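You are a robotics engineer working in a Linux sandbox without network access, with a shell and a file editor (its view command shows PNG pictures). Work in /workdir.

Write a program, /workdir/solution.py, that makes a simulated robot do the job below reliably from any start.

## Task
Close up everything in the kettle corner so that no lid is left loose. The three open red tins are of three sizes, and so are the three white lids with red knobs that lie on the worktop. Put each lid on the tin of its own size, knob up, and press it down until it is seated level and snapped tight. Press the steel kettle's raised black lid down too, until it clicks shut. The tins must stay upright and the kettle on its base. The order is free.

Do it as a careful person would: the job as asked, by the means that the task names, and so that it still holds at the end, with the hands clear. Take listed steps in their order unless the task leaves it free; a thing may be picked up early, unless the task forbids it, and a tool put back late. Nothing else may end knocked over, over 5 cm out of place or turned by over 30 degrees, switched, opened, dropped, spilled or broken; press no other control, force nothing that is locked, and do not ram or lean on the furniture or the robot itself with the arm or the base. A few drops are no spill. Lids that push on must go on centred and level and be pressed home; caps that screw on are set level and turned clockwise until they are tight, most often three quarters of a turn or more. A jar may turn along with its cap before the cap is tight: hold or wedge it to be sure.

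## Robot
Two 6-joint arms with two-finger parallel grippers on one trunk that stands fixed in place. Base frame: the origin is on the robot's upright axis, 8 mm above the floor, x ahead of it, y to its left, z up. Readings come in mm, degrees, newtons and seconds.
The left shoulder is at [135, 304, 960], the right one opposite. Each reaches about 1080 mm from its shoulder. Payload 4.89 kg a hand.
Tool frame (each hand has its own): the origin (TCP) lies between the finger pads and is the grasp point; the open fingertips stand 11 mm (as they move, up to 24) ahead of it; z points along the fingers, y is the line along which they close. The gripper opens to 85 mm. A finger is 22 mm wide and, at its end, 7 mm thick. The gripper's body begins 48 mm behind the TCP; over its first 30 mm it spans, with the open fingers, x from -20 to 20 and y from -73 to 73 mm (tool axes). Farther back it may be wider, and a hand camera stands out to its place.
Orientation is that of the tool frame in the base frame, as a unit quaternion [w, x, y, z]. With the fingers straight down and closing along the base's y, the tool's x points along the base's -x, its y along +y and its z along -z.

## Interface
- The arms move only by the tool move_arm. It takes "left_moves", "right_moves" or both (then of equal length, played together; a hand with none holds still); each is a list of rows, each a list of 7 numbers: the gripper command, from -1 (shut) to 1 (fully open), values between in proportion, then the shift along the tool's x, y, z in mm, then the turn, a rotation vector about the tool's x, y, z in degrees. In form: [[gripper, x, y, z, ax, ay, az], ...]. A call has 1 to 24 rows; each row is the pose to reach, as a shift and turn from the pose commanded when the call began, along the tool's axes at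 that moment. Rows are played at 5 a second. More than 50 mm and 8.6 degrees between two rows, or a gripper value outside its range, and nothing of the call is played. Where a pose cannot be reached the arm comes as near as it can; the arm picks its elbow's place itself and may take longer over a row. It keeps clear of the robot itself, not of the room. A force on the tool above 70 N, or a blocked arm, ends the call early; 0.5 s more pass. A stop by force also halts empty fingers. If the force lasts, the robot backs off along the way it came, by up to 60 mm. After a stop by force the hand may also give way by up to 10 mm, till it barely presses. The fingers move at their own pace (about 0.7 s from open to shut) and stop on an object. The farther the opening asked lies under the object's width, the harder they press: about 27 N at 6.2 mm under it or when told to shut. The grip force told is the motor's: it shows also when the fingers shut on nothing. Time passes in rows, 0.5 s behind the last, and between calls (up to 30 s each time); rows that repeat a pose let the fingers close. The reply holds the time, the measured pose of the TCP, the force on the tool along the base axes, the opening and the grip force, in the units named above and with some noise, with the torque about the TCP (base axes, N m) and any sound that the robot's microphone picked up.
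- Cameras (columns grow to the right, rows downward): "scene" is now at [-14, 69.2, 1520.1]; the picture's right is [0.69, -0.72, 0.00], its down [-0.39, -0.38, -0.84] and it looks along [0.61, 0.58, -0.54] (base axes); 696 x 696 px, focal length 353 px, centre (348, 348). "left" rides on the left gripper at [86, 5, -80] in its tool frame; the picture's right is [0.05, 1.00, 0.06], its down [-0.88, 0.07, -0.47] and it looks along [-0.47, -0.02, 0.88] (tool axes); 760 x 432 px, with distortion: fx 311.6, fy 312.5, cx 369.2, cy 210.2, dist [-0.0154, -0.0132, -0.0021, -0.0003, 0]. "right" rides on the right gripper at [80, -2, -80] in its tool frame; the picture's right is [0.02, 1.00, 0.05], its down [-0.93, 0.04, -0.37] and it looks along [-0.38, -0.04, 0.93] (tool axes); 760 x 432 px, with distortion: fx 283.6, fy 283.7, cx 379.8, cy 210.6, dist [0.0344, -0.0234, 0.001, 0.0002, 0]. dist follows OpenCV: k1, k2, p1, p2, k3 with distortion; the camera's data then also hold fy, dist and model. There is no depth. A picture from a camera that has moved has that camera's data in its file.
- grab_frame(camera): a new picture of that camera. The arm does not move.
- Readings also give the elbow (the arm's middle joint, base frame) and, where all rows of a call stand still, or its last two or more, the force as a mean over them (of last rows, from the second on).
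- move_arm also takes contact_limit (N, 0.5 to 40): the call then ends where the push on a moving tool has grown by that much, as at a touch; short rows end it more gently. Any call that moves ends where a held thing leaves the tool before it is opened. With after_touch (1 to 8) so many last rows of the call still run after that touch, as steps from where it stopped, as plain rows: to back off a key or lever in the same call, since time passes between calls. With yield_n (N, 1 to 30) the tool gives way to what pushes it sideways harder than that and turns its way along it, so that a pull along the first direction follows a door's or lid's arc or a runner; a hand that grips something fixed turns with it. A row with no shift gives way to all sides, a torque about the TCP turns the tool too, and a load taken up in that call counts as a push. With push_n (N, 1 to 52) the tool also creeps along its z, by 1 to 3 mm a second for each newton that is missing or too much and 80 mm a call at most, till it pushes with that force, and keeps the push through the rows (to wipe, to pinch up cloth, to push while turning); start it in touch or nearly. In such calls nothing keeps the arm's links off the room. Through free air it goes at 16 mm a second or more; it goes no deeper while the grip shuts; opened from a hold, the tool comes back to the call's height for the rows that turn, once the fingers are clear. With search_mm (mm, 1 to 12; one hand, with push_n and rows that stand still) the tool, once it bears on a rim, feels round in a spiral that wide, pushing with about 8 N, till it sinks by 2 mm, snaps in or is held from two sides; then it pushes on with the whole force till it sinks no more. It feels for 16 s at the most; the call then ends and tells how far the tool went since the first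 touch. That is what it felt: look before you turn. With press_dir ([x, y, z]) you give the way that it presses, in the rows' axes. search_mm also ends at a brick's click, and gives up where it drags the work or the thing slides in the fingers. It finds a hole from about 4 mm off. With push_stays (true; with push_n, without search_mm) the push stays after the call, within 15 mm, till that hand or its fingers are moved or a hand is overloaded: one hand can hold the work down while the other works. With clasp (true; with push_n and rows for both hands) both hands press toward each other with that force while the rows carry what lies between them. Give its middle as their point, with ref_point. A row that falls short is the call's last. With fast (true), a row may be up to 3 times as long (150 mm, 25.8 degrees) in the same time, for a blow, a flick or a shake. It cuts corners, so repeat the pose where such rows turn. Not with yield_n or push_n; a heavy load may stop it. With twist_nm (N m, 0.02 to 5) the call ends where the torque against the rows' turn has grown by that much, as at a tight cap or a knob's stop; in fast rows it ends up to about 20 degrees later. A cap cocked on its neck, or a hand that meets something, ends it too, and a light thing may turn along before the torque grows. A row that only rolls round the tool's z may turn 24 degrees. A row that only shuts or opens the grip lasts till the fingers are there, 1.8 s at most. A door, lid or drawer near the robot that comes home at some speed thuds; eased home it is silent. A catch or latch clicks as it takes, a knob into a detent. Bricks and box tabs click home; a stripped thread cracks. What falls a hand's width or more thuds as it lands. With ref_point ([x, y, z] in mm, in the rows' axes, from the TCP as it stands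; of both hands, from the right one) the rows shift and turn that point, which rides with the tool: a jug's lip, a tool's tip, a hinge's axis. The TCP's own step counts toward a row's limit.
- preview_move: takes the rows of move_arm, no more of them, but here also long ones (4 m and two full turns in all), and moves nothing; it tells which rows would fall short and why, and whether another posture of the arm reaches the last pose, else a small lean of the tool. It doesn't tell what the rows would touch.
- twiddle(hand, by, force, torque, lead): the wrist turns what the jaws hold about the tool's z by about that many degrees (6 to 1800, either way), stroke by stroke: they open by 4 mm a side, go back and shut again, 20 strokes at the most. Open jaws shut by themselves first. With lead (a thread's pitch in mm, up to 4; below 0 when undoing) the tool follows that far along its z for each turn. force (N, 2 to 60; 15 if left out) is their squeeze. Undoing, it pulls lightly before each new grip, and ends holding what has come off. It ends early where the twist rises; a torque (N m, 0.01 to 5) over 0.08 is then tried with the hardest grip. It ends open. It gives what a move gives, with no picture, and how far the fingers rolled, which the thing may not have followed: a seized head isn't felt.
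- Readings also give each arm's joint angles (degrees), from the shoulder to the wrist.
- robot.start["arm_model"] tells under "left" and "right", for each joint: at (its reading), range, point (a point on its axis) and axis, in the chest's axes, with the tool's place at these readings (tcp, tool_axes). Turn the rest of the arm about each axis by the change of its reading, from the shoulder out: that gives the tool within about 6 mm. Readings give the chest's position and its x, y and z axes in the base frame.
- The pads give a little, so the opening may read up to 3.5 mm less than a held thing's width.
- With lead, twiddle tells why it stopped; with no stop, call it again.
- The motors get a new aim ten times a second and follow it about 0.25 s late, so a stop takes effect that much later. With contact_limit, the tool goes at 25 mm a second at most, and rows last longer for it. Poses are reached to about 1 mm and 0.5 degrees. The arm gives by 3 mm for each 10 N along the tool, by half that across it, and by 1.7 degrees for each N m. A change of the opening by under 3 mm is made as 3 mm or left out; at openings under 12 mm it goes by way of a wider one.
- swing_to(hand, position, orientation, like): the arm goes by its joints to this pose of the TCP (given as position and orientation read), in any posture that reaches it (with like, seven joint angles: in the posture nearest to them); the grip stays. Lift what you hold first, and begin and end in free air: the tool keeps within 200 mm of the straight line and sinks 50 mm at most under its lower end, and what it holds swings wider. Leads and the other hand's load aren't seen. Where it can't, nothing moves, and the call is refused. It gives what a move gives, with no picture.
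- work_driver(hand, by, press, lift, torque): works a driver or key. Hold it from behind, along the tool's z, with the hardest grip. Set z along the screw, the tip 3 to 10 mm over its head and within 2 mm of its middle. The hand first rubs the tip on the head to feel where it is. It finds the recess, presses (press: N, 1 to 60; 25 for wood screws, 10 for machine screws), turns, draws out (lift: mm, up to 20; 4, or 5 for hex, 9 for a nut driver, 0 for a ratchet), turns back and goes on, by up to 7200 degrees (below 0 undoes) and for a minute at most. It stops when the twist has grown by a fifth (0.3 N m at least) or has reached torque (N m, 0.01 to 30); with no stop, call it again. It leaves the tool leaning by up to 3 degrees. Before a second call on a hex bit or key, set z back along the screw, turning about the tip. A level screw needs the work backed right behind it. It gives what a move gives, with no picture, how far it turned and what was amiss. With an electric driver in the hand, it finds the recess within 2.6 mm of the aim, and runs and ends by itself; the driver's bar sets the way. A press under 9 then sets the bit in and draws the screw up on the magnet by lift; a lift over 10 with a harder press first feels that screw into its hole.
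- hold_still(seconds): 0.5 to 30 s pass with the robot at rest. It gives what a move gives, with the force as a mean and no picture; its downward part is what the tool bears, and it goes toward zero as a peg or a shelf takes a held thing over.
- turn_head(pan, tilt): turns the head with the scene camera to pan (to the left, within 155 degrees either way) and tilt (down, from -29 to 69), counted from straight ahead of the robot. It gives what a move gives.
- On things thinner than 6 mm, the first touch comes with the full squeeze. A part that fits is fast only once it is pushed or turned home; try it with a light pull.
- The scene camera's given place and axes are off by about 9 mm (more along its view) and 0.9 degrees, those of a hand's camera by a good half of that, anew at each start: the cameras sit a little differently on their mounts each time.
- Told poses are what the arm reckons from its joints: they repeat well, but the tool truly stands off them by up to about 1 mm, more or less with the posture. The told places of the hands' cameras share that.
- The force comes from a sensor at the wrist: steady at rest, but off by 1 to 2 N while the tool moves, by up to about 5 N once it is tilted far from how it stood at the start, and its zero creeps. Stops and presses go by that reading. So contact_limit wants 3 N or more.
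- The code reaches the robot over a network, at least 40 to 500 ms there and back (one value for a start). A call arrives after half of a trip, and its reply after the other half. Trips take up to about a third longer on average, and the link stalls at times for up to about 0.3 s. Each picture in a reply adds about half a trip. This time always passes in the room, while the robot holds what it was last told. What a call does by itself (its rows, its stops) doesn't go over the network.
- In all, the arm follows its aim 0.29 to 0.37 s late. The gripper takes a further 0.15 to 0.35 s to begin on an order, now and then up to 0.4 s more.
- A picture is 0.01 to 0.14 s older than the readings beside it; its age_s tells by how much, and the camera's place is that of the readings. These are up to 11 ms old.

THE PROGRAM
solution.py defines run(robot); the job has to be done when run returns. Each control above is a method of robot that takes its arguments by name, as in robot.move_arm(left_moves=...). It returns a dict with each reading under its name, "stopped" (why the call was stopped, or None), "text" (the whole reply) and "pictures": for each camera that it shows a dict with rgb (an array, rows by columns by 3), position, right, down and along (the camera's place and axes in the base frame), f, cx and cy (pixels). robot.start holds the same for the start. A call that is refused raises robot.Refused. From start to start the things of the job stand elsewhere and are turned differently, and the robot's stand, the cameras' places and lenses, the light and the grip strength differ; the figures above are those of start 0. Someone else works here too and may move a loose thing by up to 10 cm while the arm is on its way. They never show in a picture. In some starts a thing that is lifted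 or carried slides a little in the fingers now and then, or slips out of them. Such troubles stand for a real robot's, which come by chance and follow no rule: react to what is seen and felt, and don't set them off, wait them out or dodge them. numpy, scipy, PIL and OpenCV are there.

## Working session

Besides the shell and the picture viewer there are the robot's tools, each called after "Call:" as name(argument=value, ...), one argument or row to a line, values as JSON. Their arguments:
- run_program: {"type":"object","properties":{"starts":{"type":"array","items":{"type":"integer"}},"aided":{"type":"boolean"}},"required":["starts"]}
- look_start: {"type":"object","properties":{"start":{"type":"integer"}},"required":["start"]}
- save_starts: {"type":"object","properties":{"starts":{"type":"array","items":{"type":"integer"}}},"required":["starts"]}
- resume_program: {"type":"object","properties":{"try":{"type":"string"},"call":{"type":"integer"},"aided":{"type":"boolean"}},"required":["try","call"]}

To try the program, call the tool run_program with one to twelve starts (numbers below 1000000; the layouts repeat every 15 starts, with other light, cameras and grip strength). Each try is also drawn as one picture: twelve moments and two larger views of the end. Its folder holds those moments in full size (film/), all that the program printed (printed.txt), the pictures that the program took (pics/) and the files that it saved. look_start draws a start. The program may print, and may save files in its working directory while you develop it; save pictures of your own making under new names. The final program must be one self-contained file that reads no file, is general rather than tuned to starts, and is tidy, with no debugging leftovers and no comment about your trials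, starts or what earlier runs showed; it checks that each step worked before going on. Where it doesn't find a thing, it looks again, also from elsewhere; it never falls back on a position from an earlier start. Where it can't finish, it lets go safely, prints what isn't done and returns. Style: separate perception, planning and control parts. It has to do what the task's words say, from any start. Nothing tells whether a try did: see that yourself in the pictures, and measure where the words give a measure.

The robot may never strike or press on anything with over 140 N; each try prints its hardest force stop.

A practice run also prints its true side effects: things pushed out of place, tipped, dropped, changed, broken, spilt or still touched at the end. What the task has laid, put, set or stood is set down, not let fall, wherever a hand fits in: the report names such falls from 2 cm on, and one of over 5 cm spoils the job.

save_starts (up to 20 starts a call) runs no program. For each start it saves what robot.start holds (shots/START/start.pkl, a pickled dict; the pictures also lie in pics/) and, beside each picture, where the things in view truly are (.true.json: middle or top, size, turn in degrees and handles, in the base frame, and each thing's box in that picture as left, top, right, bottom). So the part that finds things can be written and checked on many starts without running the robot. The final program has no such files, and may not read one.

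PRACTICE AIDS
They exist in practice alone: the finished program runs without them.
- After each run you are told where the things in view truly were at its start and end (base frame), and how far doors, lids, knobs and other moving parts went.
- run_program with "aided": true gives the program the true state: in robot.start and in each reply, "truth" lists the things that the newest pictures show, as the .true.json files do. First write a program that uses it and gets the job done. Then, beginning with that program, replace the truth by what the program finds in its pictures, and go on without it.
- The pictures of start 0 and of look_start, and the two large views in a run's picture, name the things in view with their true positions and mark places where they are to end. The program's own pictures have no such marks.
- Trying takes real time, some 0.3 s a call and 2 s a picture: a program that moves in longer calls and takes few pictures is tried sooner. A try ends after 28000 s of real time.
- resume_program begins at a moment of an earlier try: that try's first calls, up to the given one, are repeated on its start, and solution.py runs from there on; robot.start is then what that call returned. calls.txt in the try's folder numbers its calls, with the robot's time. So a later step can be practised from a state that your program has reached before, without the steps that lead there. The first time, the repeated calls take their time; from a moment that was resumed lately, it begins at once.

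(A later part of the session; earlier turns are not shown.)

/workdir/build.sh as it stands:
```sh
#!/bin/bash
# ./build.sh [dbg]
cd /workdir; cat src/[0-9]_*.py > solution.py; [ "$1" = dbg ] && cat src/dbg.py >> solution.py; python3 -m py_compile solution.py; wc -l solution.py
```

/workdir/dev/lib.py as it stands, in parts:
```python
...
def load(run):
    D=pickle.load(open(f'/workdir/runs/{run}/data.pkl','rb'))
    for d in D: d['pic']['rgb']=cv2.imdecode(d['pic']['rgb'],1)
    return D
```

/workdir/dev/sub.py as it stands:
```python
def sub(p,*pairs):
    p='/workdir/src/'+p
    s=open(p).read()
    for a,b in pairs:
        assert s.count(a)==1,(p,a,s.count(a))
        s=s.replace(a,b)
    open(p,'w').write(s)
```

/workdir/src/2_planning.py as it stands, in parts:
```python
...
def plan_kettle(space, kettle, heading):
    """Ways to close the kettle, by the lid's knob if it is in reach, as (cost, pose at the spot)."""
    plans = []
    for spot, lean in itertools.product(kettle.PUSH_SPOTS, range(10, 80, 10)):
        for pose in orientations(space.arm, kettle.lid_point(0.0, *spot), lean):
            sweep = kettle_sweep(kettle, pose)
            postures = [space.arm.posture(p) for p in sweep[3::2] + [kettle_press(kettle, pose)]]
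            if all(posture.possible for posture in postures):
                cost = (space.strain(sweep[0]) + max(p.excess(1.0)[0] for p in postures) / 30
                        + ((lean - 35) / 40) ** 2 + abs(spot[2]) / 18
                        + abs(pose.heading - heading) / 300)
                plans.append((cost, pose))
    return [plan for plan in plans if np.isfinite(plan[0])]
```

```bash
cd /workdir && cat src/3_control.py src/4_job.py
```

```text
# ======================================================================================
# Control
# ======================================================================================

class Hand:
    """One hand with its camera."""

    def __init__(self, robot, side):
        self.robot, self.side = robot, side
        self.arm = Arm(robot.start, side)
        self.reply = robot.start
        self.opening = FULL_OPENING
        self.sounds = ""
        self.mount = None       # correction of the camera, once it is calibrated
        self.lid = None         # the lid in the fingers,
        self.held = None        # its centre in the tool frame,
        self.grip = None        # and the pose in which it was gripped
        self.pose = Pose(np.zeros(3), 180.0, 0.0)
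        self._adopt_measured_pose()
        self.camera = View(robot.start["pictures"][side])   # placed in the tool frame
        self.camera.position = (self.camera.position - self.pose.position) @ self.aimed_axes
        self.camera.axes = self.aimed_axes.T @ self.camera.axes

    def reading(self, name):
        return np.array(self.reply[f"{self.side}_{name}"], float)

    def measured(self):
        """Position and axes of the tool as last read."""
        w, x, y, z = self.reading("orientation")
        return self.reading("position"), Rotation.from_quat([x, y, z, w]).as_matrix()

    def to_tool(self, point):
        position, axes = self.measured()
        return (point - position) @ axes

    def to_base(self, local):
        position, axes = self.measured()
        return position + axes @ local

    def holds_lid(self):
        return self.lid is not None and self.reading("opening") > 6

    def _adopt_measured_pose(self):
        position, self.aimed_axes = self.measured()
        heading = bearing(self.aimed_axes[:, 1]) + 90
        heading += 360 * round((self.pose.heading - heading) / 360)
        self.pose = Pose(position, heading, np.degrees(np.arcsin(self.aimed_axes[2, 0])))

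    def _play(self, poses, **options):
        """Play the poses as rows; tell why that stopped early, if it did."""
        fingers = 2 * self.opening / FULL_OPENING - 1
        for first in range(0, len(poses), 24):
            batch = poses[first:first + 24]
            rows = []
            for pose in batch:
                shift = (pose.position - self.pose.position) @ self.aimed_axes
                turn = Rotation.from_matrix(self.aimed_axes.T @ pose.axes).as_rotvec(degrees=True)
                rows.append([fingers, *shift.tolist(), *turn.tolist()])
            try:
                self.reply = self.robot.move_arm(**{f"{self.side}_moves": rows}, **options)
            except self.robot.Refused as refusal:
                raise StepFailed(f"a move was refused: {refusal}") from refusal
            self.sounds += f" {self.reply.get('heard', '')}"
            if self.reply["stopped"]:
                self._adopt_measured_pose()
                return self.reply["stopped"]
            self.pose, self.aimed_axes = batch[-1], batch[-1].axes
        return None

    def _steps(self, waypoints, stride):
        legs = zip([self.pose, *waypoints], waypoints)
        return [pose for a, b in legs for pose in a.steps_to(b, stride)]

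    def move(self, *waypoints):
        """Move through free air, and make sure of arriving with what is held."""
        stopped = self._play(self._steps(waypoints, 25.0 if self.lid else 40.0) + [waypoints[-1]])
        short = np.linalg.norm(self.reading("position") - waypoints[-1].position)
        if short > 1.5:
            self._adopt_measured_pose()
        if self.lid and not self.holds_lid():
            raise StepFailed("the lid slipped out of the fingers")
        if stopped or short > 8:
            raise StepFailed(stopped or f"the arm fell short by {short:.0f} mm")

    def feel(self, *waypoints, limit=4.0, stride=3.0):
        """Move slowly until something is touched; tell whether it was."""
        return bool(self._play(self._steps(waypoints, stride), contact_limit=limit))

    def creep(self, goal):
        """Move slowly through air that should be free; back off if it is not."""
        before = self.pose
        if self.feel(goal, limit=6.0, stride=5.0):
            self.move(before)
            raise StepFailed("something is in the hand's way")

    def set_opening(self, opening):
        if opening != self.opening:
            self.opening = opening
            self._play([self.pose])

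    def press_until(self, sound, lowest):
        """Press down, harder step by step, until the sound is heard; tell whether it was.

        It also ends where the TCP sinks under the lowest height, as nothing firm is there.
        """
        def push(force):
            down = (-UP @ self.aimed_axes).tolist()
            stopped = self._play([self.pose] * 6, push_n=force, press_dir=down)
            self._adopt_measured_pose()
            return not stopped

        for force in (6.0, 12.0, 18.0, 25.0, 33.0, 42.0, 52.0):
            if not push(force) or sound in self.sounds or self.pose.position[2] < lowest:
                break
        push(1.5)
        return sound in self.sounds

    def look(self):
        reply = self.robot.grab_frame(camera=self.side)
        return View(reply["pictures"][self.side], np.zeros(6) if self.mount is None else self.mount)


# ======================================================================================
# The job
# ======================================================================================

@contextmanager
def noting_failure(doing):
    """Print why the enclosed step failed, and carry on."""
    try:
        yield
    except StepFailed as failure:
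        print(f"While {doing}: {failure}.")


class Job:
    ATTEMPTS = 6

    def __init__(self, robot):
        self.robot = robot
        self.hands = [Hand(robot, side) for side in ("left", "right")]
        self.resting = set()
        self.scene = Scene(USUAL_WORKTOP * UP)

    # ---- getting about ----

    def space(self, hand, opening=None, without=()):
        carried = None
        if hand.lid:
            outline = hand.lid.radius * level(np.arange(0, 360, 20.0)) @ hand.pose.axes
            carried = hand.held + np.vstack([outline, np.zeros(3)])
        return Space.of(hand.arm, self.scene,
                        hand.reading("opening") if opening is None else opening,
                        carried, (*without, hand.lid))

    def rest(self, hand):
        if hand not in self.resting:
            goal = rest_pose(hand.arm, self.scene.middle[2])
            hand.move(*self.space(hand).route(hand.pose, goal))
            self.resting.add(hand)

    def travel(self, hand, goal):
        """Bring a hand over the tins and gently down to a pose, with the other out of the way."""
        for other in self.hands:
            if other is not hand:
                self.rest(other)
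        self.resting.discard(hand)
        clear = self.scene.clear_height()
        lowest = clear if gap(hand.pose.position, goal.position) > 60 else -np.inf
        *way, _ = self.space(hand).route(hand.pose, goal, lowest)
        if goal.position[2] >= clear:
            hand.move(*way, goal)
        else:
            hand.move(*way, *(p for p in way[-1].steps_to(goal, 24.0) if p.position[2] > clear))
            hand.creep(goal)

    def choose(self, plan, tried=()):
        """The best hand and pose that plan(hand) offers; those like earlier tries rank lower."""
        def penalty(hand, pose):
            alike = sum(h is hand and abs(p.heading - pose.heading) < 15
                        and abs(p.lean - pose.lean) < 5 for h, p in tried)
            return alike + 0.3 * (hand.mount is None) + 0.2 * (hand in self.resting)

        offers = [(cost + penalty(hand, pose), hand, pose)
                  for hand in self.hands for cost, pose in plan(hand)]
        if not offers:
            raise StepFailed("neither hand can get at it")
        return min(offers, key=lambda offer: offer[0])[1:]

    # ---- looking ----

    def find_work(self):
        """Find the kettle corner with the head camera, looking round if need be."""
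        middle = find_work_area(View(self.robot.start["pictures"]["scene"]))
        for pan in (0, 40, -40, 80, -80):
            if middle is not None:
                break
            for hand in self.hands:
                self.rest(hand)
            self.robot.turn_head(pan=pan, tilt=35)
            reply = self.robot.grab_frame(camera="scene")
            middle = find_work_area(View(reply["pictures"]["scene"]))
        if middle is None:
            raise StepFailed("no tins or lids are in sight")
        self.scene.middle = middle

    def survey(self, hand, middle):
        """Measure all that a hand's camera sees from several places; return the things seen."""
        scene = self.scene
        views = []
        for pose in survey_poses(hand.arm, hand.camera, middle):
            with noting_failure("moving to look"):
                self.travel(hand, pose)
                hand.set_opening(0.0)
                views.append(hand.look())
        groups = group_sightings([s for view in views for s in find_lids_and_tins(view, middle)])
        groups.sort(key=lambda group: views.index(group[-1].view))
        if sum(map(len, groups)) < 7:
            return []
        discs, hand.mount = measure_discs(groups, views)
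        lids = [d.centre[2] - LID_THICKNESS for d in discs if d.kind == "lid"]
        if lids and not any(d.kind == "lid" for d in scene.discs):
            scene.middle = at_height(scene.middle, np.median(lids))
        seen = scene.take_in(discs)
        if scene.kettle is None or not scene.kettle.shut:
            kettle = find_kettle(views, at_height(middle, scene.middle[2]))
            if kettle is not None:
                scene.kettle = kettle
                seen.append(kettle)
        return seen

    def search(self, enough):
        """Survey from more and more places, with either hand, until enough has been seen."""
        scene = self.scene
        hands = sorted(self.hands, key=lambda h: (h in self.resting, gap(h.arm.base, scene.middle)))
        seen = set()
        for aside, hand in itertools.product((0, 170, -170), hands):
            middle = scene.middle + aside * level(bearing(scene.middle) + 90)
            if hand is hands[0] or gap(hand.arm.base, middle) < 1000:
                seen.update(self.survey(hand, middle))
                if enough(seen):
                    return
        raise StepFailed("not all of the things can be found")

    def calibrate(self, hand):
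        """A hand's first survey also shows how its camera really sits."""
        if hand.mount is None:
            self.survey(hand, self.scene.middle)

    def refresh(self, hand, view):
        """Update the places of the known things that a view shows; return those things."""
        scene = self.scene
        hidden = [hand.lid] + [pair.tin for pair in scene.pairs if pair.closed]
        seen = []
        for disc in scene.discs:
            if disc not in hidden:
                centre = find_again(view, disc, [d for d in scene.discs if d is not disc])
                if centre is not None:
                    scene.relocate(disc, centre)
                    seen.append(disc)
        return seen

    def check_held_lid(self, hand, view):
        """See that the lid has not slid far in the fingers; return its centre in the tool frame.

        That centre is exact only while the lid is level, as it is where it has just lain.
        """
        hand.lid.centre = hand.to_base(hand.held)
        centre = find_held_lid(view, hand.lid)
        if centre is None or gap(centre, hand.lid.centre) > 7:
            raise StepFailed("the lid does not sit right in the fingers")
        return hand.to_tool(centre)

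    # ---- the kettle ----

    def close_kettle(self, tried, again):
        """Fold the lid down from behind with shut fingers, and press it until it clicks."""
        scene = self.scene
        if again:
            self.search(lambda seen: scene.kettle in seen)
        hand, pose = self.choose(
            lambda h: plan_kettle(self.space(h, 0.0), scene.kettle, h.pose.heading), tried)
        tried.append((hand, pose))
        self.calibrate(hand)
        kettle = scene.kettle
        sweep, press = kettle_sweep(kettle, pose), kettle_press(kettle, pose)
        hand.set_opening(0.0)
        self.travel(hand, sweep[0])
        if not (again or raised_lid_shows(hand.look(), kettle)):
            raise StepFailed("the lid is not where it was")
        hand.sounds = ""
        touched = hand.feel(*sweep[1:], limit=4.0 + len(tried))
        if touched and gap(hand.pose.position, press.position) > 25:
            hand.move(hand.pose.shifted(20 * unit(level(kettle.yaw) + UP)))
            raise StepFailed("the lid does not give way")
        if not hand.feel(press.shifted(15 * UP), press.shifted(-30 * UP)):
            raise StepFailed("the fingers did not meet the lid")
        kettle.shut = hand.press_until("click", press.position[2] - 30)
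        hand.move(hand.arm.nearest(hand.pose.shifted(40 * UP), 0.2))
        if not kettle.shut:
            raise StepFailed("the lid did not click")

    # ---- the tins ----

    def ways_to_pick(self, pair, hand):
        return plan_pick(self.space(hand, PICK_OPENING, [pair.lid]), pair, hand.pose.heading)

    def pick_cost(self, pair):
        costs = [cost for hand in self.hands for cost, _ in self.ways_to_pick(pair, hand)]
        return min(costs, default=np.inf)

    def make_room(self, pair):
        """Shift the open tin next to a lid so that a hand can get at the lid."""
        tin = min((p.tin for p in self.scene.pairs if not p.closed),
                  key=lambda t: gap(t.centre, pair.lid.centre))
        home, options = tin.centre, [(np.inf, None)]
        for shift in free_shifts(self.scene, tin):
            tin.centre = home + shift
            options.append((self.pick_cost(pair), shift))
        tin.centre = home
        _, shift = min(options, key=lambda option: option[0])
        if shift is None:
            raise StepFailed("neither hand can get at the lid")
        self.shift_tin(tin, shift)

    def shift_tin(self, tin, shift):
        """Take an open tin by its wall, lift it just clear, and set it down beside its place."""
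        hand, pose = self.choose(lambda h: plan_wall_grip(
            self.space(h, PICK_OPENING, [tin]), tin, shift, h.pose.heading))
        planned = tin.centre
        self.calibrate(hand)
        hand.set_opening(PICK_OPENING)
        self.travel(hand, hand.arm.nearest(pose.shifted(130 * UP), 0.2))
        if tin not in self.refresh(hand, hand.look()) or gap(tin.centre, planned) > 12:
            raise StepFailed("the tin in the way is not where it was")
        pose = pose.shifted(tin.centre - planned)
        hand.creep(pose.shifted(35 * UP))
        if hand.feel(pose):
            raise StepFailed("the fingers did not pass the wall of the tin in the way")
        hand.set_opening(0.0)
        if hand.reading("opening") < 1:
            raise StepFailed("the fingers missed the wall of the tin in the way")
        hand.feel(pose.shifted(4 * UP), pose.shifted(shift + 4 * UP), limit=10.0)
        hand.feel(hand.pose.shifted(-5 * UP))
        tin.centre = tin.centre + at_height(hand.pose.position - pose.position, 0)
        self.let_go(hand)
        self.refresh(hand, hand.look())

    def pick_lid(self, pair, tried):
        """Take a lid by its knob, following it if it is moved; return the hand that holds it."""
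        lid = pair.lid
        for _ in range(4):
            if not np.isfinite(self.pick_cost(pair)):
                self.make_room(pair)
            hand, pose = self.choose(partial(self.ways_to_pick, pair), tried)
            local, planned = grip_point(pose.lean), lid.centre
            self.calibrate(hand)
            hand.set_opening(PICK_OPENING)
            tried.append((hand, pose))
            for height in (130.0, 30.0):
                self.travel(hand, hand.arm.nearest(pose.shifted(height * UP), 0.2))
                if lid not in self.refresh(hand, hand.look()):
                    raise StepFailed("the lid is not where it was")
                pose = pose.placing(local, lid.centre)
                strain = self.space(hand, without=[lid]).strain(pose)
                if gap(lid.centre, planned) > 12 or not np.isfinite(strain):
                    tried.pop()
                    break
            else:
                self.grip_knob(hand, lid, pose)
                return hand
        raise StepFailed("the lid keeps moving")

    def grip_knob(self, hand, lid, pose):
        """Feel for the lid's face, grip the knob just above it, and lift."""
        hand.move(pose.shifted(24 * UP))
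        touched = hand.feel(pose.shifted(-18 * UP))
        if not touched or hand.pose.position[2] > pose.position[2] + 5:
            raise StepFailed("the fingers did not come down beside the knob")
        hand.move(replace(pose, position=at_height(pose.position, hand.pose.position[2] + 3.5)))
        hand.set_opening(0.0)
        if not KNOB_WIDTHS[0] < hand.reading("opening") < KNOB_WIDTHS[1]:
            raise StepFailed("the fingers missed the knob")
        hand.lid, hand.held, hand.grip = lid, hand.to_tool(lid.centre) * [1, 0, 1], hand.pose
        hand.held = self.check_held_lid(hand, hand.look())
        hand.move(hand.pose.shifted(25 * UP))

    def find_seat(self, hand, pair):
        """Carry the lid beside its tin, see where that stands now, and return the seating pose."""
        for _ in range(4):
            planned, holding = pair.tin.centre, replace(hand.pose, lean=hand.grip.lean)
            seat = plan_seat(self.space(hand, without=[pair.tin]), pair, holding, hand.held)
            looks = plan_tin_look(self.space(hand), self.scene, hand.camera, pair, seat, hand.held,
                                  hand.pose.position)
            if not looks:
                raise StepFailed("the tin cannot be seen past the lid")
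            for pose in (looks[0], *wider_looks(hand.arm, looks[0])):
                self.travel(hand, pose)
                view = hand.look()
                self.check_held_lid(hand, view)
                if pair.tin in self.refresh(hand, view):
                    break
            else:
                raise StepFailed("the tin is not where it was")
            if gap(pair.tin.centre, planned) < 12:
                return seat.placing(hand.held, pair.seat)
        raise StepFailed("the tin keeps moving")

    def seat_lid(self, hand, pair, again):
        """Centre the held lid on its tin and press it home; tell whether it snapped."""
        def centred(height):
            return hand.pose.shifted(pair.seat + height * UP - hand.to_base(hand.held))

        before = pair.tin.centre
        seat = self.find_seat(hand, pair)
        steady = again and gap(before, pair.tin.centre) < 2
        hover = plan_hover(self.space(hand, without=[pair.tin]), seat)
        self.travel(hand, hover)
        view = hand.look()
        self.check_held_lid(hand, view)
        if not (steady or rim_shows(view, pair.tin, bearing(seat.position - hover.position))):
            return False
        hand.sounds = ""
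        hand.move(centred(HOVER))
        lowest = centred(-5.0).position[2]
        if hand.feel(centred(-8.0)) and hand.holds_lid() and hand.press_until("snap", lowest):
            return True
        hand.move(centred(HOVER))
        hand.held = self.check_held_lid(hand, hand.look())
        return False

    def close_tin(self, pair, tried, again):
        """Snap a lid onto its tin, let go, and see that it stays there."""
        if again:
            self.search(lambda seen: pair.lid in seen)
        hand = self.pick_lid(pair, tried)
        if not any(self.seat_lid(hand, pair, again=count > 0) for count in range(3)):
            raise StepFailed("the lid did not snap")
        pair.lid.centre, pair.closed, hand.lid = pair.seat, True, None
        self.let_go(hand)
        if (pair.lid not in self.refresh(hand, hand.look())
                and pair.tin in self.survey(hand, self.scene.middle)):
            pair.closed = False
            raise StepFailed("the lid did not stay on")

    # ---- letting go ----

    def put_down(self, hand):
        """Lay the held lid on a free spot or, failing that, on whatever is below it."""
        def lower():
            hand.feel(hand.pose.shifted(-(height() + 8) * UP))

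        def height():
            return hand.to_base(hand.held)[2] - self.scene.middle[2] - LID_THICKNESS

        poses = plan_put_down(self.space(hand, PICK_OPENING), self.scene, hand.grip, hand.held)
        while poses and hand.holds_lid() and height() > 18:
            with noting_failure("putting a lid down"):
                self.travel(hand, poses[0].shifted(25 * UP))
                lower()
            poses = [p for p in poses if gap(p.point(hand.held), poses[0].point(hand.held)) > 110]
        if hand.holds_lid() and height() > 18:
            lower()

    def let_go(self, hand):
        """Open the fingers, once what they hold is set down, and draw them up."""
        if hand.holds_lid():
            self.put_down(hand)
        if hand.lid:
            below = at_height(hand.to_base(hand.held), self.scene.middle[2] + LID_THICKNESS)
            hand.lid.centre, hand.lid = below, None
        hand.set_opening(PICK_OPENING)
        hand.move(*(hand.arm.nearest(hand.pose.shifted(up * UP), 0.2) for up in (25, 70)))

    def free_hands(self):
        for hand in self.hands:
            if hand not in self.resting:
                with noting_failure("letting go"):
                    self.let_go(hand)

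    # ---- all of it ----

    def attempt(self, name, close, is_closed):
        """Try to close a thing, afresh after each failure, until it is closed."""
        tried = []
        for count in range(self.ATTEMPTS):
            with noting_failure(f"closing {name}"):
                close(tried, again=count > 0)
            if is_closed():
                print(f"Closed {name}.")
                return
            self.free_hands()

    def close_everything(self):
        """The largest tin goes first, so that no lid passes over a tin that it would fit into."""
        scene = self.scene
        self.find_work()
        with noting_failure("looking round"):
            self.search(lambda seen: len(scene.pairs) >= TIN_COUNT and scene.kettle is not None)
        if scene.kettle is not None:
            self.attempt("the kettle", self.close_kettle, lambda: scene.kettle.shut)
        for pair in sorted(scene.pairs, key=lambda p: -p.lid.radius):
            self.attempt(pair.name, partial(self.close_tin, pair), lambda: pair.closed)

    def report(self):
        scene = self.scene
        still_open = [pair.name for pair in scene.pairs if not pair.closed]
        if len(scene.pairs) < TIN_COUNT:
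            still_open.append(f"{TIN_COUNT - len(scene.pairs)} tin(s) not found with a lid")
        if scene.kettle is None or not scene.kettle.shut:
            still_open.append("the kettle")
        print(f"Not closed: {', '.join(still_open)}." if still_open else "Everything is closed.")

    def run(self):
        with noting_failure("finding the kettle corner"):
            self.close_everything()
        for hand in self.hands:
            with noting_failure("taking a hand back"):
                self.rest(hand)
        self.report()


def run(robot):
    Job(robot).run()
```

View /workdir/runs/020_start3/film.png

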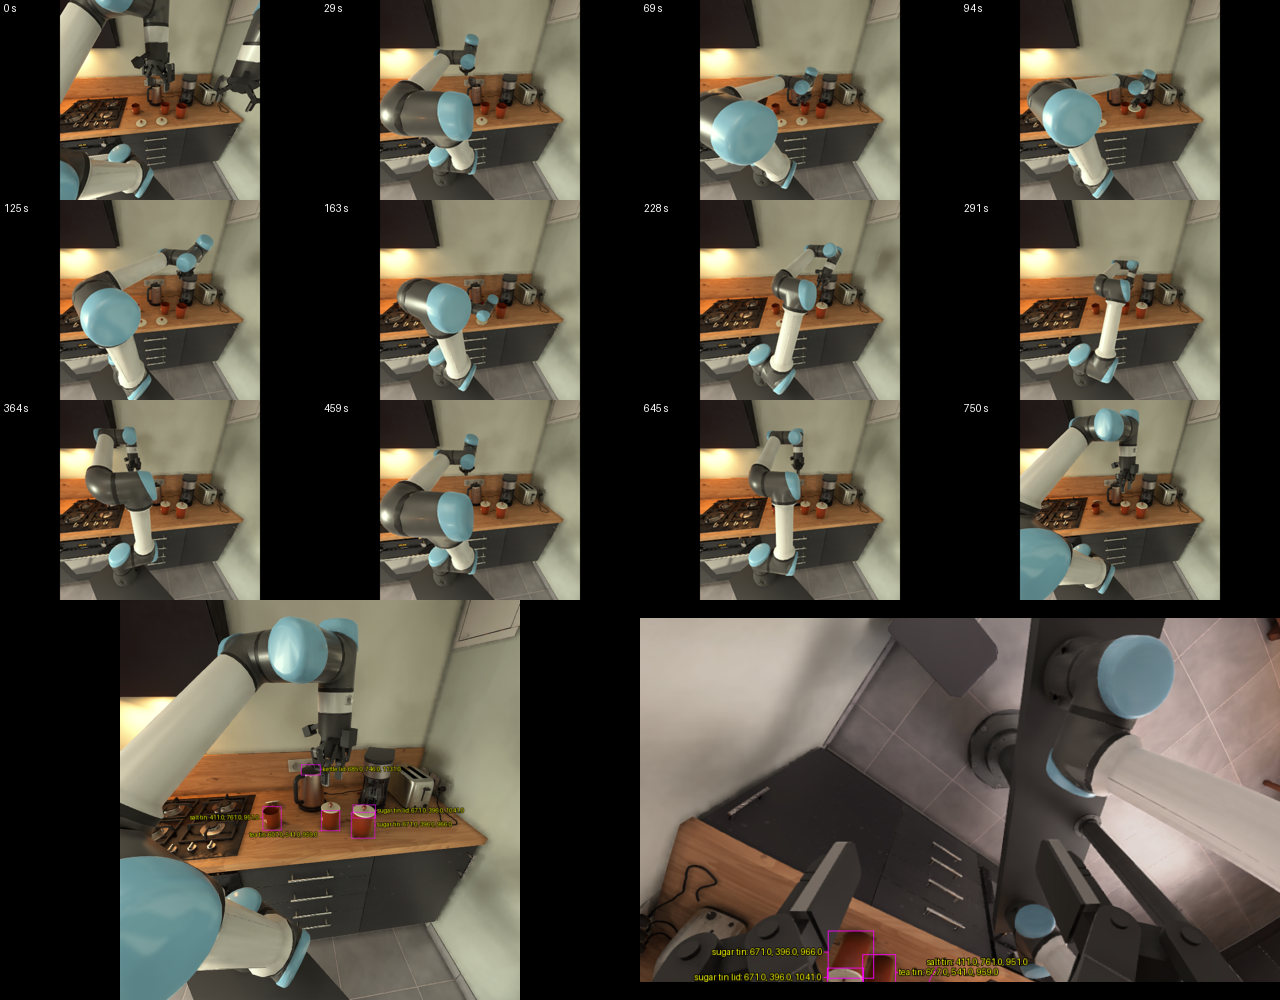

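```bash
cd /workdir && ls runs/020_start3/film runs/020_start3/pics | head -40; ls runs/020_start3/pics | wc -l; cat dev/lib.py; cat src/dbg.py src/dbg_drop.py; grep -n -i "salt" runs/020_start3/log.txt | tail -20
```

```text
runs/020_start3/film:
00_0s.png
01_29s.png
02_69s.png
03_94s.png
04_125s.png
05_163s.png
06_228s.png
07_291s.png
08_364s.png
09_459s.png
10_645s.png
11_750s.png

runs/020_start3/pics:
000_left.json
000_left.png
000_right.json
000_right.png
000_scene.json
000_scene.png
005_left.json
005_left.png
008_left.json
008_left.png
010_left.json
010_left.png
013_left.json
013_left.png
015_left.json
015_left.png
018_left.json
018_left.png
021_left.json
021_left.png
038_left.json
038_left.png
043_left.json
043_left.png
049_left.json
270
import sys,pickle,glob,types,cv2,numpy as np
src=''.join(open(f).read() for f in sorted(glob.glob('/workdir/src/[0-9]_*.py')))
S=types.ModuleType('S'); sys.modules['S']=S; exec(compile(src,'S','exec'),S.__dict__)
np.set_printoptions(precision=1,suppress=True,linewidth=200)
def load(run):
    D=pickle.load(open(f'/workdir/runs/{run}/data.pkl','rb'))
    for d in D: d['pic']['rgb']=cv2.imdecode(d['pic']['rgb'],1)
    return D


# ---------------- development logging (not part of the final program) ----------------
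import time as _time, pickle as _pickle, traceback as _tb
np.set_printoptions(precision=1,suppress=True,linewidth=250)
_LOG=open('log.txt','w'); _T={}; _D=[]; _S={'t':0,'n':0}
def _log(*a): print(*a,file=_LOG,flush=True)
def _near(kind,c):
    L=[t for k,t in _T.items() if k.endswith('tin' if kind=='tin' else 'tin lid')]
    return min(L,key=lambda t:gap(t['centre'],c)) if L else None
def _err(d):
    if isinstance(d,Kettle): return f'K{d.foot} {d.yaw:.0f} {d.scale:.2f}'
    t=_near(d.kind,d.centre)
    if t is None or gap(t['centre'],d.centre)>120: return f"{d.kind[0]}{d.radius:.1f}{d.centre}"
    z=t['foot_top_z'][1] if d.kind=='tin' else t['centre'][2]-9.5
    return f"{d.kind[0]}{d.radius:.1f}e{d.centre-[*t['centre'][:2],z]}"+(f"tilt{t['tilt']}" if t['tilt'] else '')
class _R:
    def __init__(s,r): s._r=r; s.start=r.start; s.Refused=r.Refused; s._note(r.start)
    def _note(s,rep):
        for t in rep.get('truth',[]):
            o=_T.get(t['name'])
            held=any(h.lid is not None and 'lid' in t['name'] and abs(t.get('size',[0])[0]/2-h.lid.radius)<2 for h in _S.get('hands',[]))
            if o and not held and np.linalg.norm(np.subtract(o['centre'],t['centre']))>3: _log('   TRUTH moved',t['name'],o['centre'],t['centre'],t.get('tilt'),t.get('now'))
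            _T[t['name']]=t
    def __getattr__(s,n):
        def f(**k):
            rep=getattr(s._r,n)(**k); s._note(rep); _S['n']+=1
            if n=='move_arm':
                h='left' if 'left_moves' in k else 'right'; _S['t']=rep['time']
                ex={a:b for a,b in rep.items() if ' hand' in a or a=='heard'}
                _log(f"  #{_S['n']} t{rep['time']} {h[0]} n{len(k[h+'_moves'])}",{a:b for a,b in k.items() if a in('push_n','contact_limit')} or '',rep[h+'_position'],'F',rep[h+'_ft_force'],'op',rep[h+'_opening'],('STOP '+rep['stopped'][10:110]) if rep['stopped'] else '',ex or '')
            if n=='grab_frame':
                p=dict(rep['pictures'][k['camera']]); p['rgb']=cv2.imencode('.png',p['rgb'])[1]
                h=next((h for h in _S['hands'] if h.side==k['camera']),None)
                _D.append(dict(n=_S['n'],cam=k['camera'],pic=p,truth=dict(_T),who=[f.name for f in _tb.extract_stack()][-3],
                   **(dict(mount=h.mount,tool=h.measured(),held=h.held if h.lid else None,radius=h.lid and h.lid.radius) if h else {}),
                   discs=[(d.kind,d.centre,d.radius) for d in _S['job'].scene.discs]))
            return rep
        return f
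def _wrap(cls,name,after=None):
    g=getattr(cls,name)
    def f(self,*a,**k):
        if after is None: _log('>',name)
        t=_time.process_time(); r=g(self,*a,**k)
        if after: _log(f"= {name} #{_S['n']} pic{len(_D)-1} cpu{_time.process_time()-t:.1f}",after(self,r,*a))
        return r
    setattr(cls,name,f)
for _n in 'close_kettle pick_lid grip_knob find_seat seat_lid let_go recover put_down turn_over make_room shift_tin'.split():
    if hasattr(Job,_n): _wrap(Job,_n)
_wrap(Job,'survey',lambda j,r,h,*a:f"{h.side} mount {h.mount} top {j.scene.middle[2]:.1f} "+' '.join(map(_err,r)))
_wrap(Job,'refresh',lambda j,r,*a:' '.join(map(_err,r)))
_wrap(Job,'choose',lambda j,r,*a:f"{r[0].side} heading {r[1].heading:.0f} lean {r[1].lean}")
_wrap(Job,'check_held_lid',lambda j,r,h,*a:f"held {h.held} {r} "+_err(h.lid))
_rs=rim_shows
def rim_shows(view,tin,side):
    spokes = level(side + np.arange(-65, 66, 5.0))[:, None]
    pale = paleness(view.colours(tin.centre + spokes * (tin.radius + np.c_[[-3, 2, 4, 6]])))
    d=pale[:, 1:].max(1) - pale[:, 0]; _D[-1]['rim']=(tin.centre,tin.radius,side)
    _log('= rim',np.percentile(d,[0,35,70]),_err(tin)); return _rs(view,tin,side)
def run(robot):
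    j=Job(_R(robot)); _S['hands']=j.hands; _S['job']=j
    try: j.run()
    finally: _pickle.dump(_D,open('data.pkl','wb'))

# recovery test: forced put-down, then lids let go of at two moments
_C={'rim':0,'grip':0,'seat':0}
_rs2=rim_shows
def rim_shows(*a):
    _C['rim']+=1
    return _rs2(*a) and _C['rim']>0
def _drop(h):
    _log('!!! DROP'); h.set_opening(40.); h.set_opening(0.)
_gk=Job.grip_knob
def _g(j,h,lid,pose):
    _gk(j,h,lid,pose); _C['grip']+=1
    if _C['grip']==3: _drop(h)
Job.grip_knob=_g
_fs=Job.find_seat
def _f(j,h,pair):
    r=_fs(j,h,pair)
    if _C['grip']==1: raise StepFailed('TEST')
    if _C['grip']==5: h.move(h.pose.shifted(.22*at_height(r.position-h.pose.position,0))); _drop(h)
    return r
Job.find_seat=_f
```

```bash
cd /workdir && grep -n "DROP" -B8 -A14 runs/020_start3/log.txt | tail -26 | cut -c1-220; python3 -c "
import sys; sys.path.insert(0,'dev')
from lib import *
D=load('020_start3')
print(len(D)); print(D[-1]['truth']['salt tin lid'])
idx=[i for i,d in enumerate(D) if d['who']=='survey']
print(idx[:40])
"
```

```text
121-  #109 t244.4 l n8  [502.2, 364.4, 1315.8] F [-1.4, 0.5, -0.6] op 0.0  
122-  #111 t247.2 l n7  [441.6, 293.8, 1315.5] F [-2.4, 1.0, 0.2] op 0.0  
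--
176-  #155 t342.2 l n3  [492.4, 881.5, 965.8] F [0.2, -0.2, 0.7] op 22.8  
177-> seat_lid
178-> find_seat
179-  #156 t345.5 l n11  [485.5, 820.0, 1101.6] F [0.3, 0.3, -0.4] op 22.8  
180-  #157 t347.7 l n6 {'contact_limit': 6.0} [485.5, 820.0, 1074.3] F [-0.1, 0.6, 0.9] op 22.8  
181-= check_held_lid #158 pic41 cpu0.0 held [-6.2  2.  28.7] [-6.2  2.  28.4] l41.6e[-0.4  2.1  1.1]
182-= refresh #158 pic41 cpu0.0 t37.7e[-0.9  2.2 -0. ]
183-  #159 t349.6 l n2  [469.6, 807.5, 1074.2] F [-0.3, 0.0, 0.0] op 22.8  
184:!!! DROP
185-  #160 t351.2 l n1  [469.7, 807.5, 1074.1] F [0.0, 0.0, 0.3] op 40.0  
186-  #161 t353.0 l n1  [469.7, 807.5, 1074.1] F [-0.1, 0.0, 0.1] op 0.0  
187-  #162 t355.0 l n5  [447.1, 760.4, 1074.6] F [-0.7, 0.5, 0.8] op 0.0  
188-> let_go
189-  #163 t357.0 l n1  [447.1, 760.3, 1074.7] F [-0.8, 0.3, 0.8] op 48.1  
190-  #164 t358.8 l n4  [447.5, 760.2, 1144.0] F [0.4, 0.1, 0.3] op 48.1  
191-  #165 t363.6 l n19  [427.9, 721.2, 1315.9] F [0.3, 0.4, -0.2] op 48.1  
192-  #166 t365.4 l n1  [428.0, 721.2, 1315.9] F [0.1, 0.4, -0.4] op 0.0  
193-  #168 t368.9 l n10  [499.8, 627.1, 1315.6] F [-1.4, 0.2, -0.2] op 0.0  
194-  #170 t372.3 l n10  [596.3, 394.7, 1315.0] F [-1.8, 1.0, -0.9] op 0.0  
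195-  #172 t375.3 l n8  [501.8, 364.8, 1315.9] F [-1.1, 0.5, -0.2] op 0.0  
196-  #174 t378.1 l n7  [441.7, 293.3, 1316.8] F [-2.4, 1.0, -0.8] op 0.0  
197-  #176 t382.1 l n13  [492.6, 662.3, 1315.9] F [-1.9, 0.5, -0.1] op 0.0  
198-= survey #177 pic47 cpu2.7 left mount [ 0.1 -1.2 -5.2 -0.1  0.1 -0.3] top 905.6 l52.0e[ 1.3 -1.2 -1.1] l46.8e[ 0.7 -0.3 -0.5] t37.7e[ 0.4 -0.3  0.8]
132
{'name': 'salt tin lid', 'centre': [521.0, 913.0, 923.0], 'size': [84.0, 84.0, 28.0], 'yaw': 130.0, 'tilt': 148, 'foot_top_z': [882.0, 964.0], 'handles': [[519.0, 910.0, 917.0]]}
[0, 1, 2, 3, 4, 5, 11, 12, 13, 14, 15, 16, 26, 27, 28, 29, 30, 31, 42, 43, 44, 45, 46, 47, 48, 49, 50, 51, 52, 53, 54, 55, 56, 57, 58, 59, 60, 61, 62, 63]
```

```bash
cd /workdir && cat dev/sub.py && python3 - <<'E'
import sys; sys.path.insert(0,'dev')
from sub import sub
sub('2_planning.py',('"""Ways to close the kettle, by the lid\'s knob if it is in reach, as (cost, pose at the spot)."""','"""Ways to close the kettle, best by the lid\'s knob, as (cost, pose at the spot to push)."""'))
E
./build.sh; awk 'length>100{print FILENAME": "FNR}' solution.py; python3 -m pyflakes solution.py 2>&1 | head; python3 - <<'E'
import ast,re
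s=open('/workdir/solution.py').read()
t=ast.parse(s)
names=set()
for n in ast.walk(t):
    if isinstance(n,(ast.FunctionDef,ast.ClassDef)): names.add(n.name)
    if isinstance(n,ast.Assign):
        for x in n.targets:
            for y in ast.walk(x):
                if isinstance(y,ast.Name): names.add(y.id)
                if isinstance(y,ast.Attribute): names.add(y.attr)
    if isinstance(n,(ast.Import,ast.ImportFrom)):
        for a in n.names: names.add(a.asname or a.name)
for n in sorted(names):
    if len(re.findall(r'\b'+re.escape(n)+r'\b',s))<2: print('unused',n)
E
grep -n -i -E "start [0-9]|trial|earlier run|debug|open\(|pickle|TODO" solution.py
```

```text
def sub(p,*pairs):
    p='/workdir/src/'+p
    s=open(p).read()
    for a,b in pairs:
        assert s.count(a)==1,(p,a,s.count(a))
        s=s.replace(a,b)
    open(p,'w').write(s)
1440 solution.py
python3.13: No module named pyflakes
```

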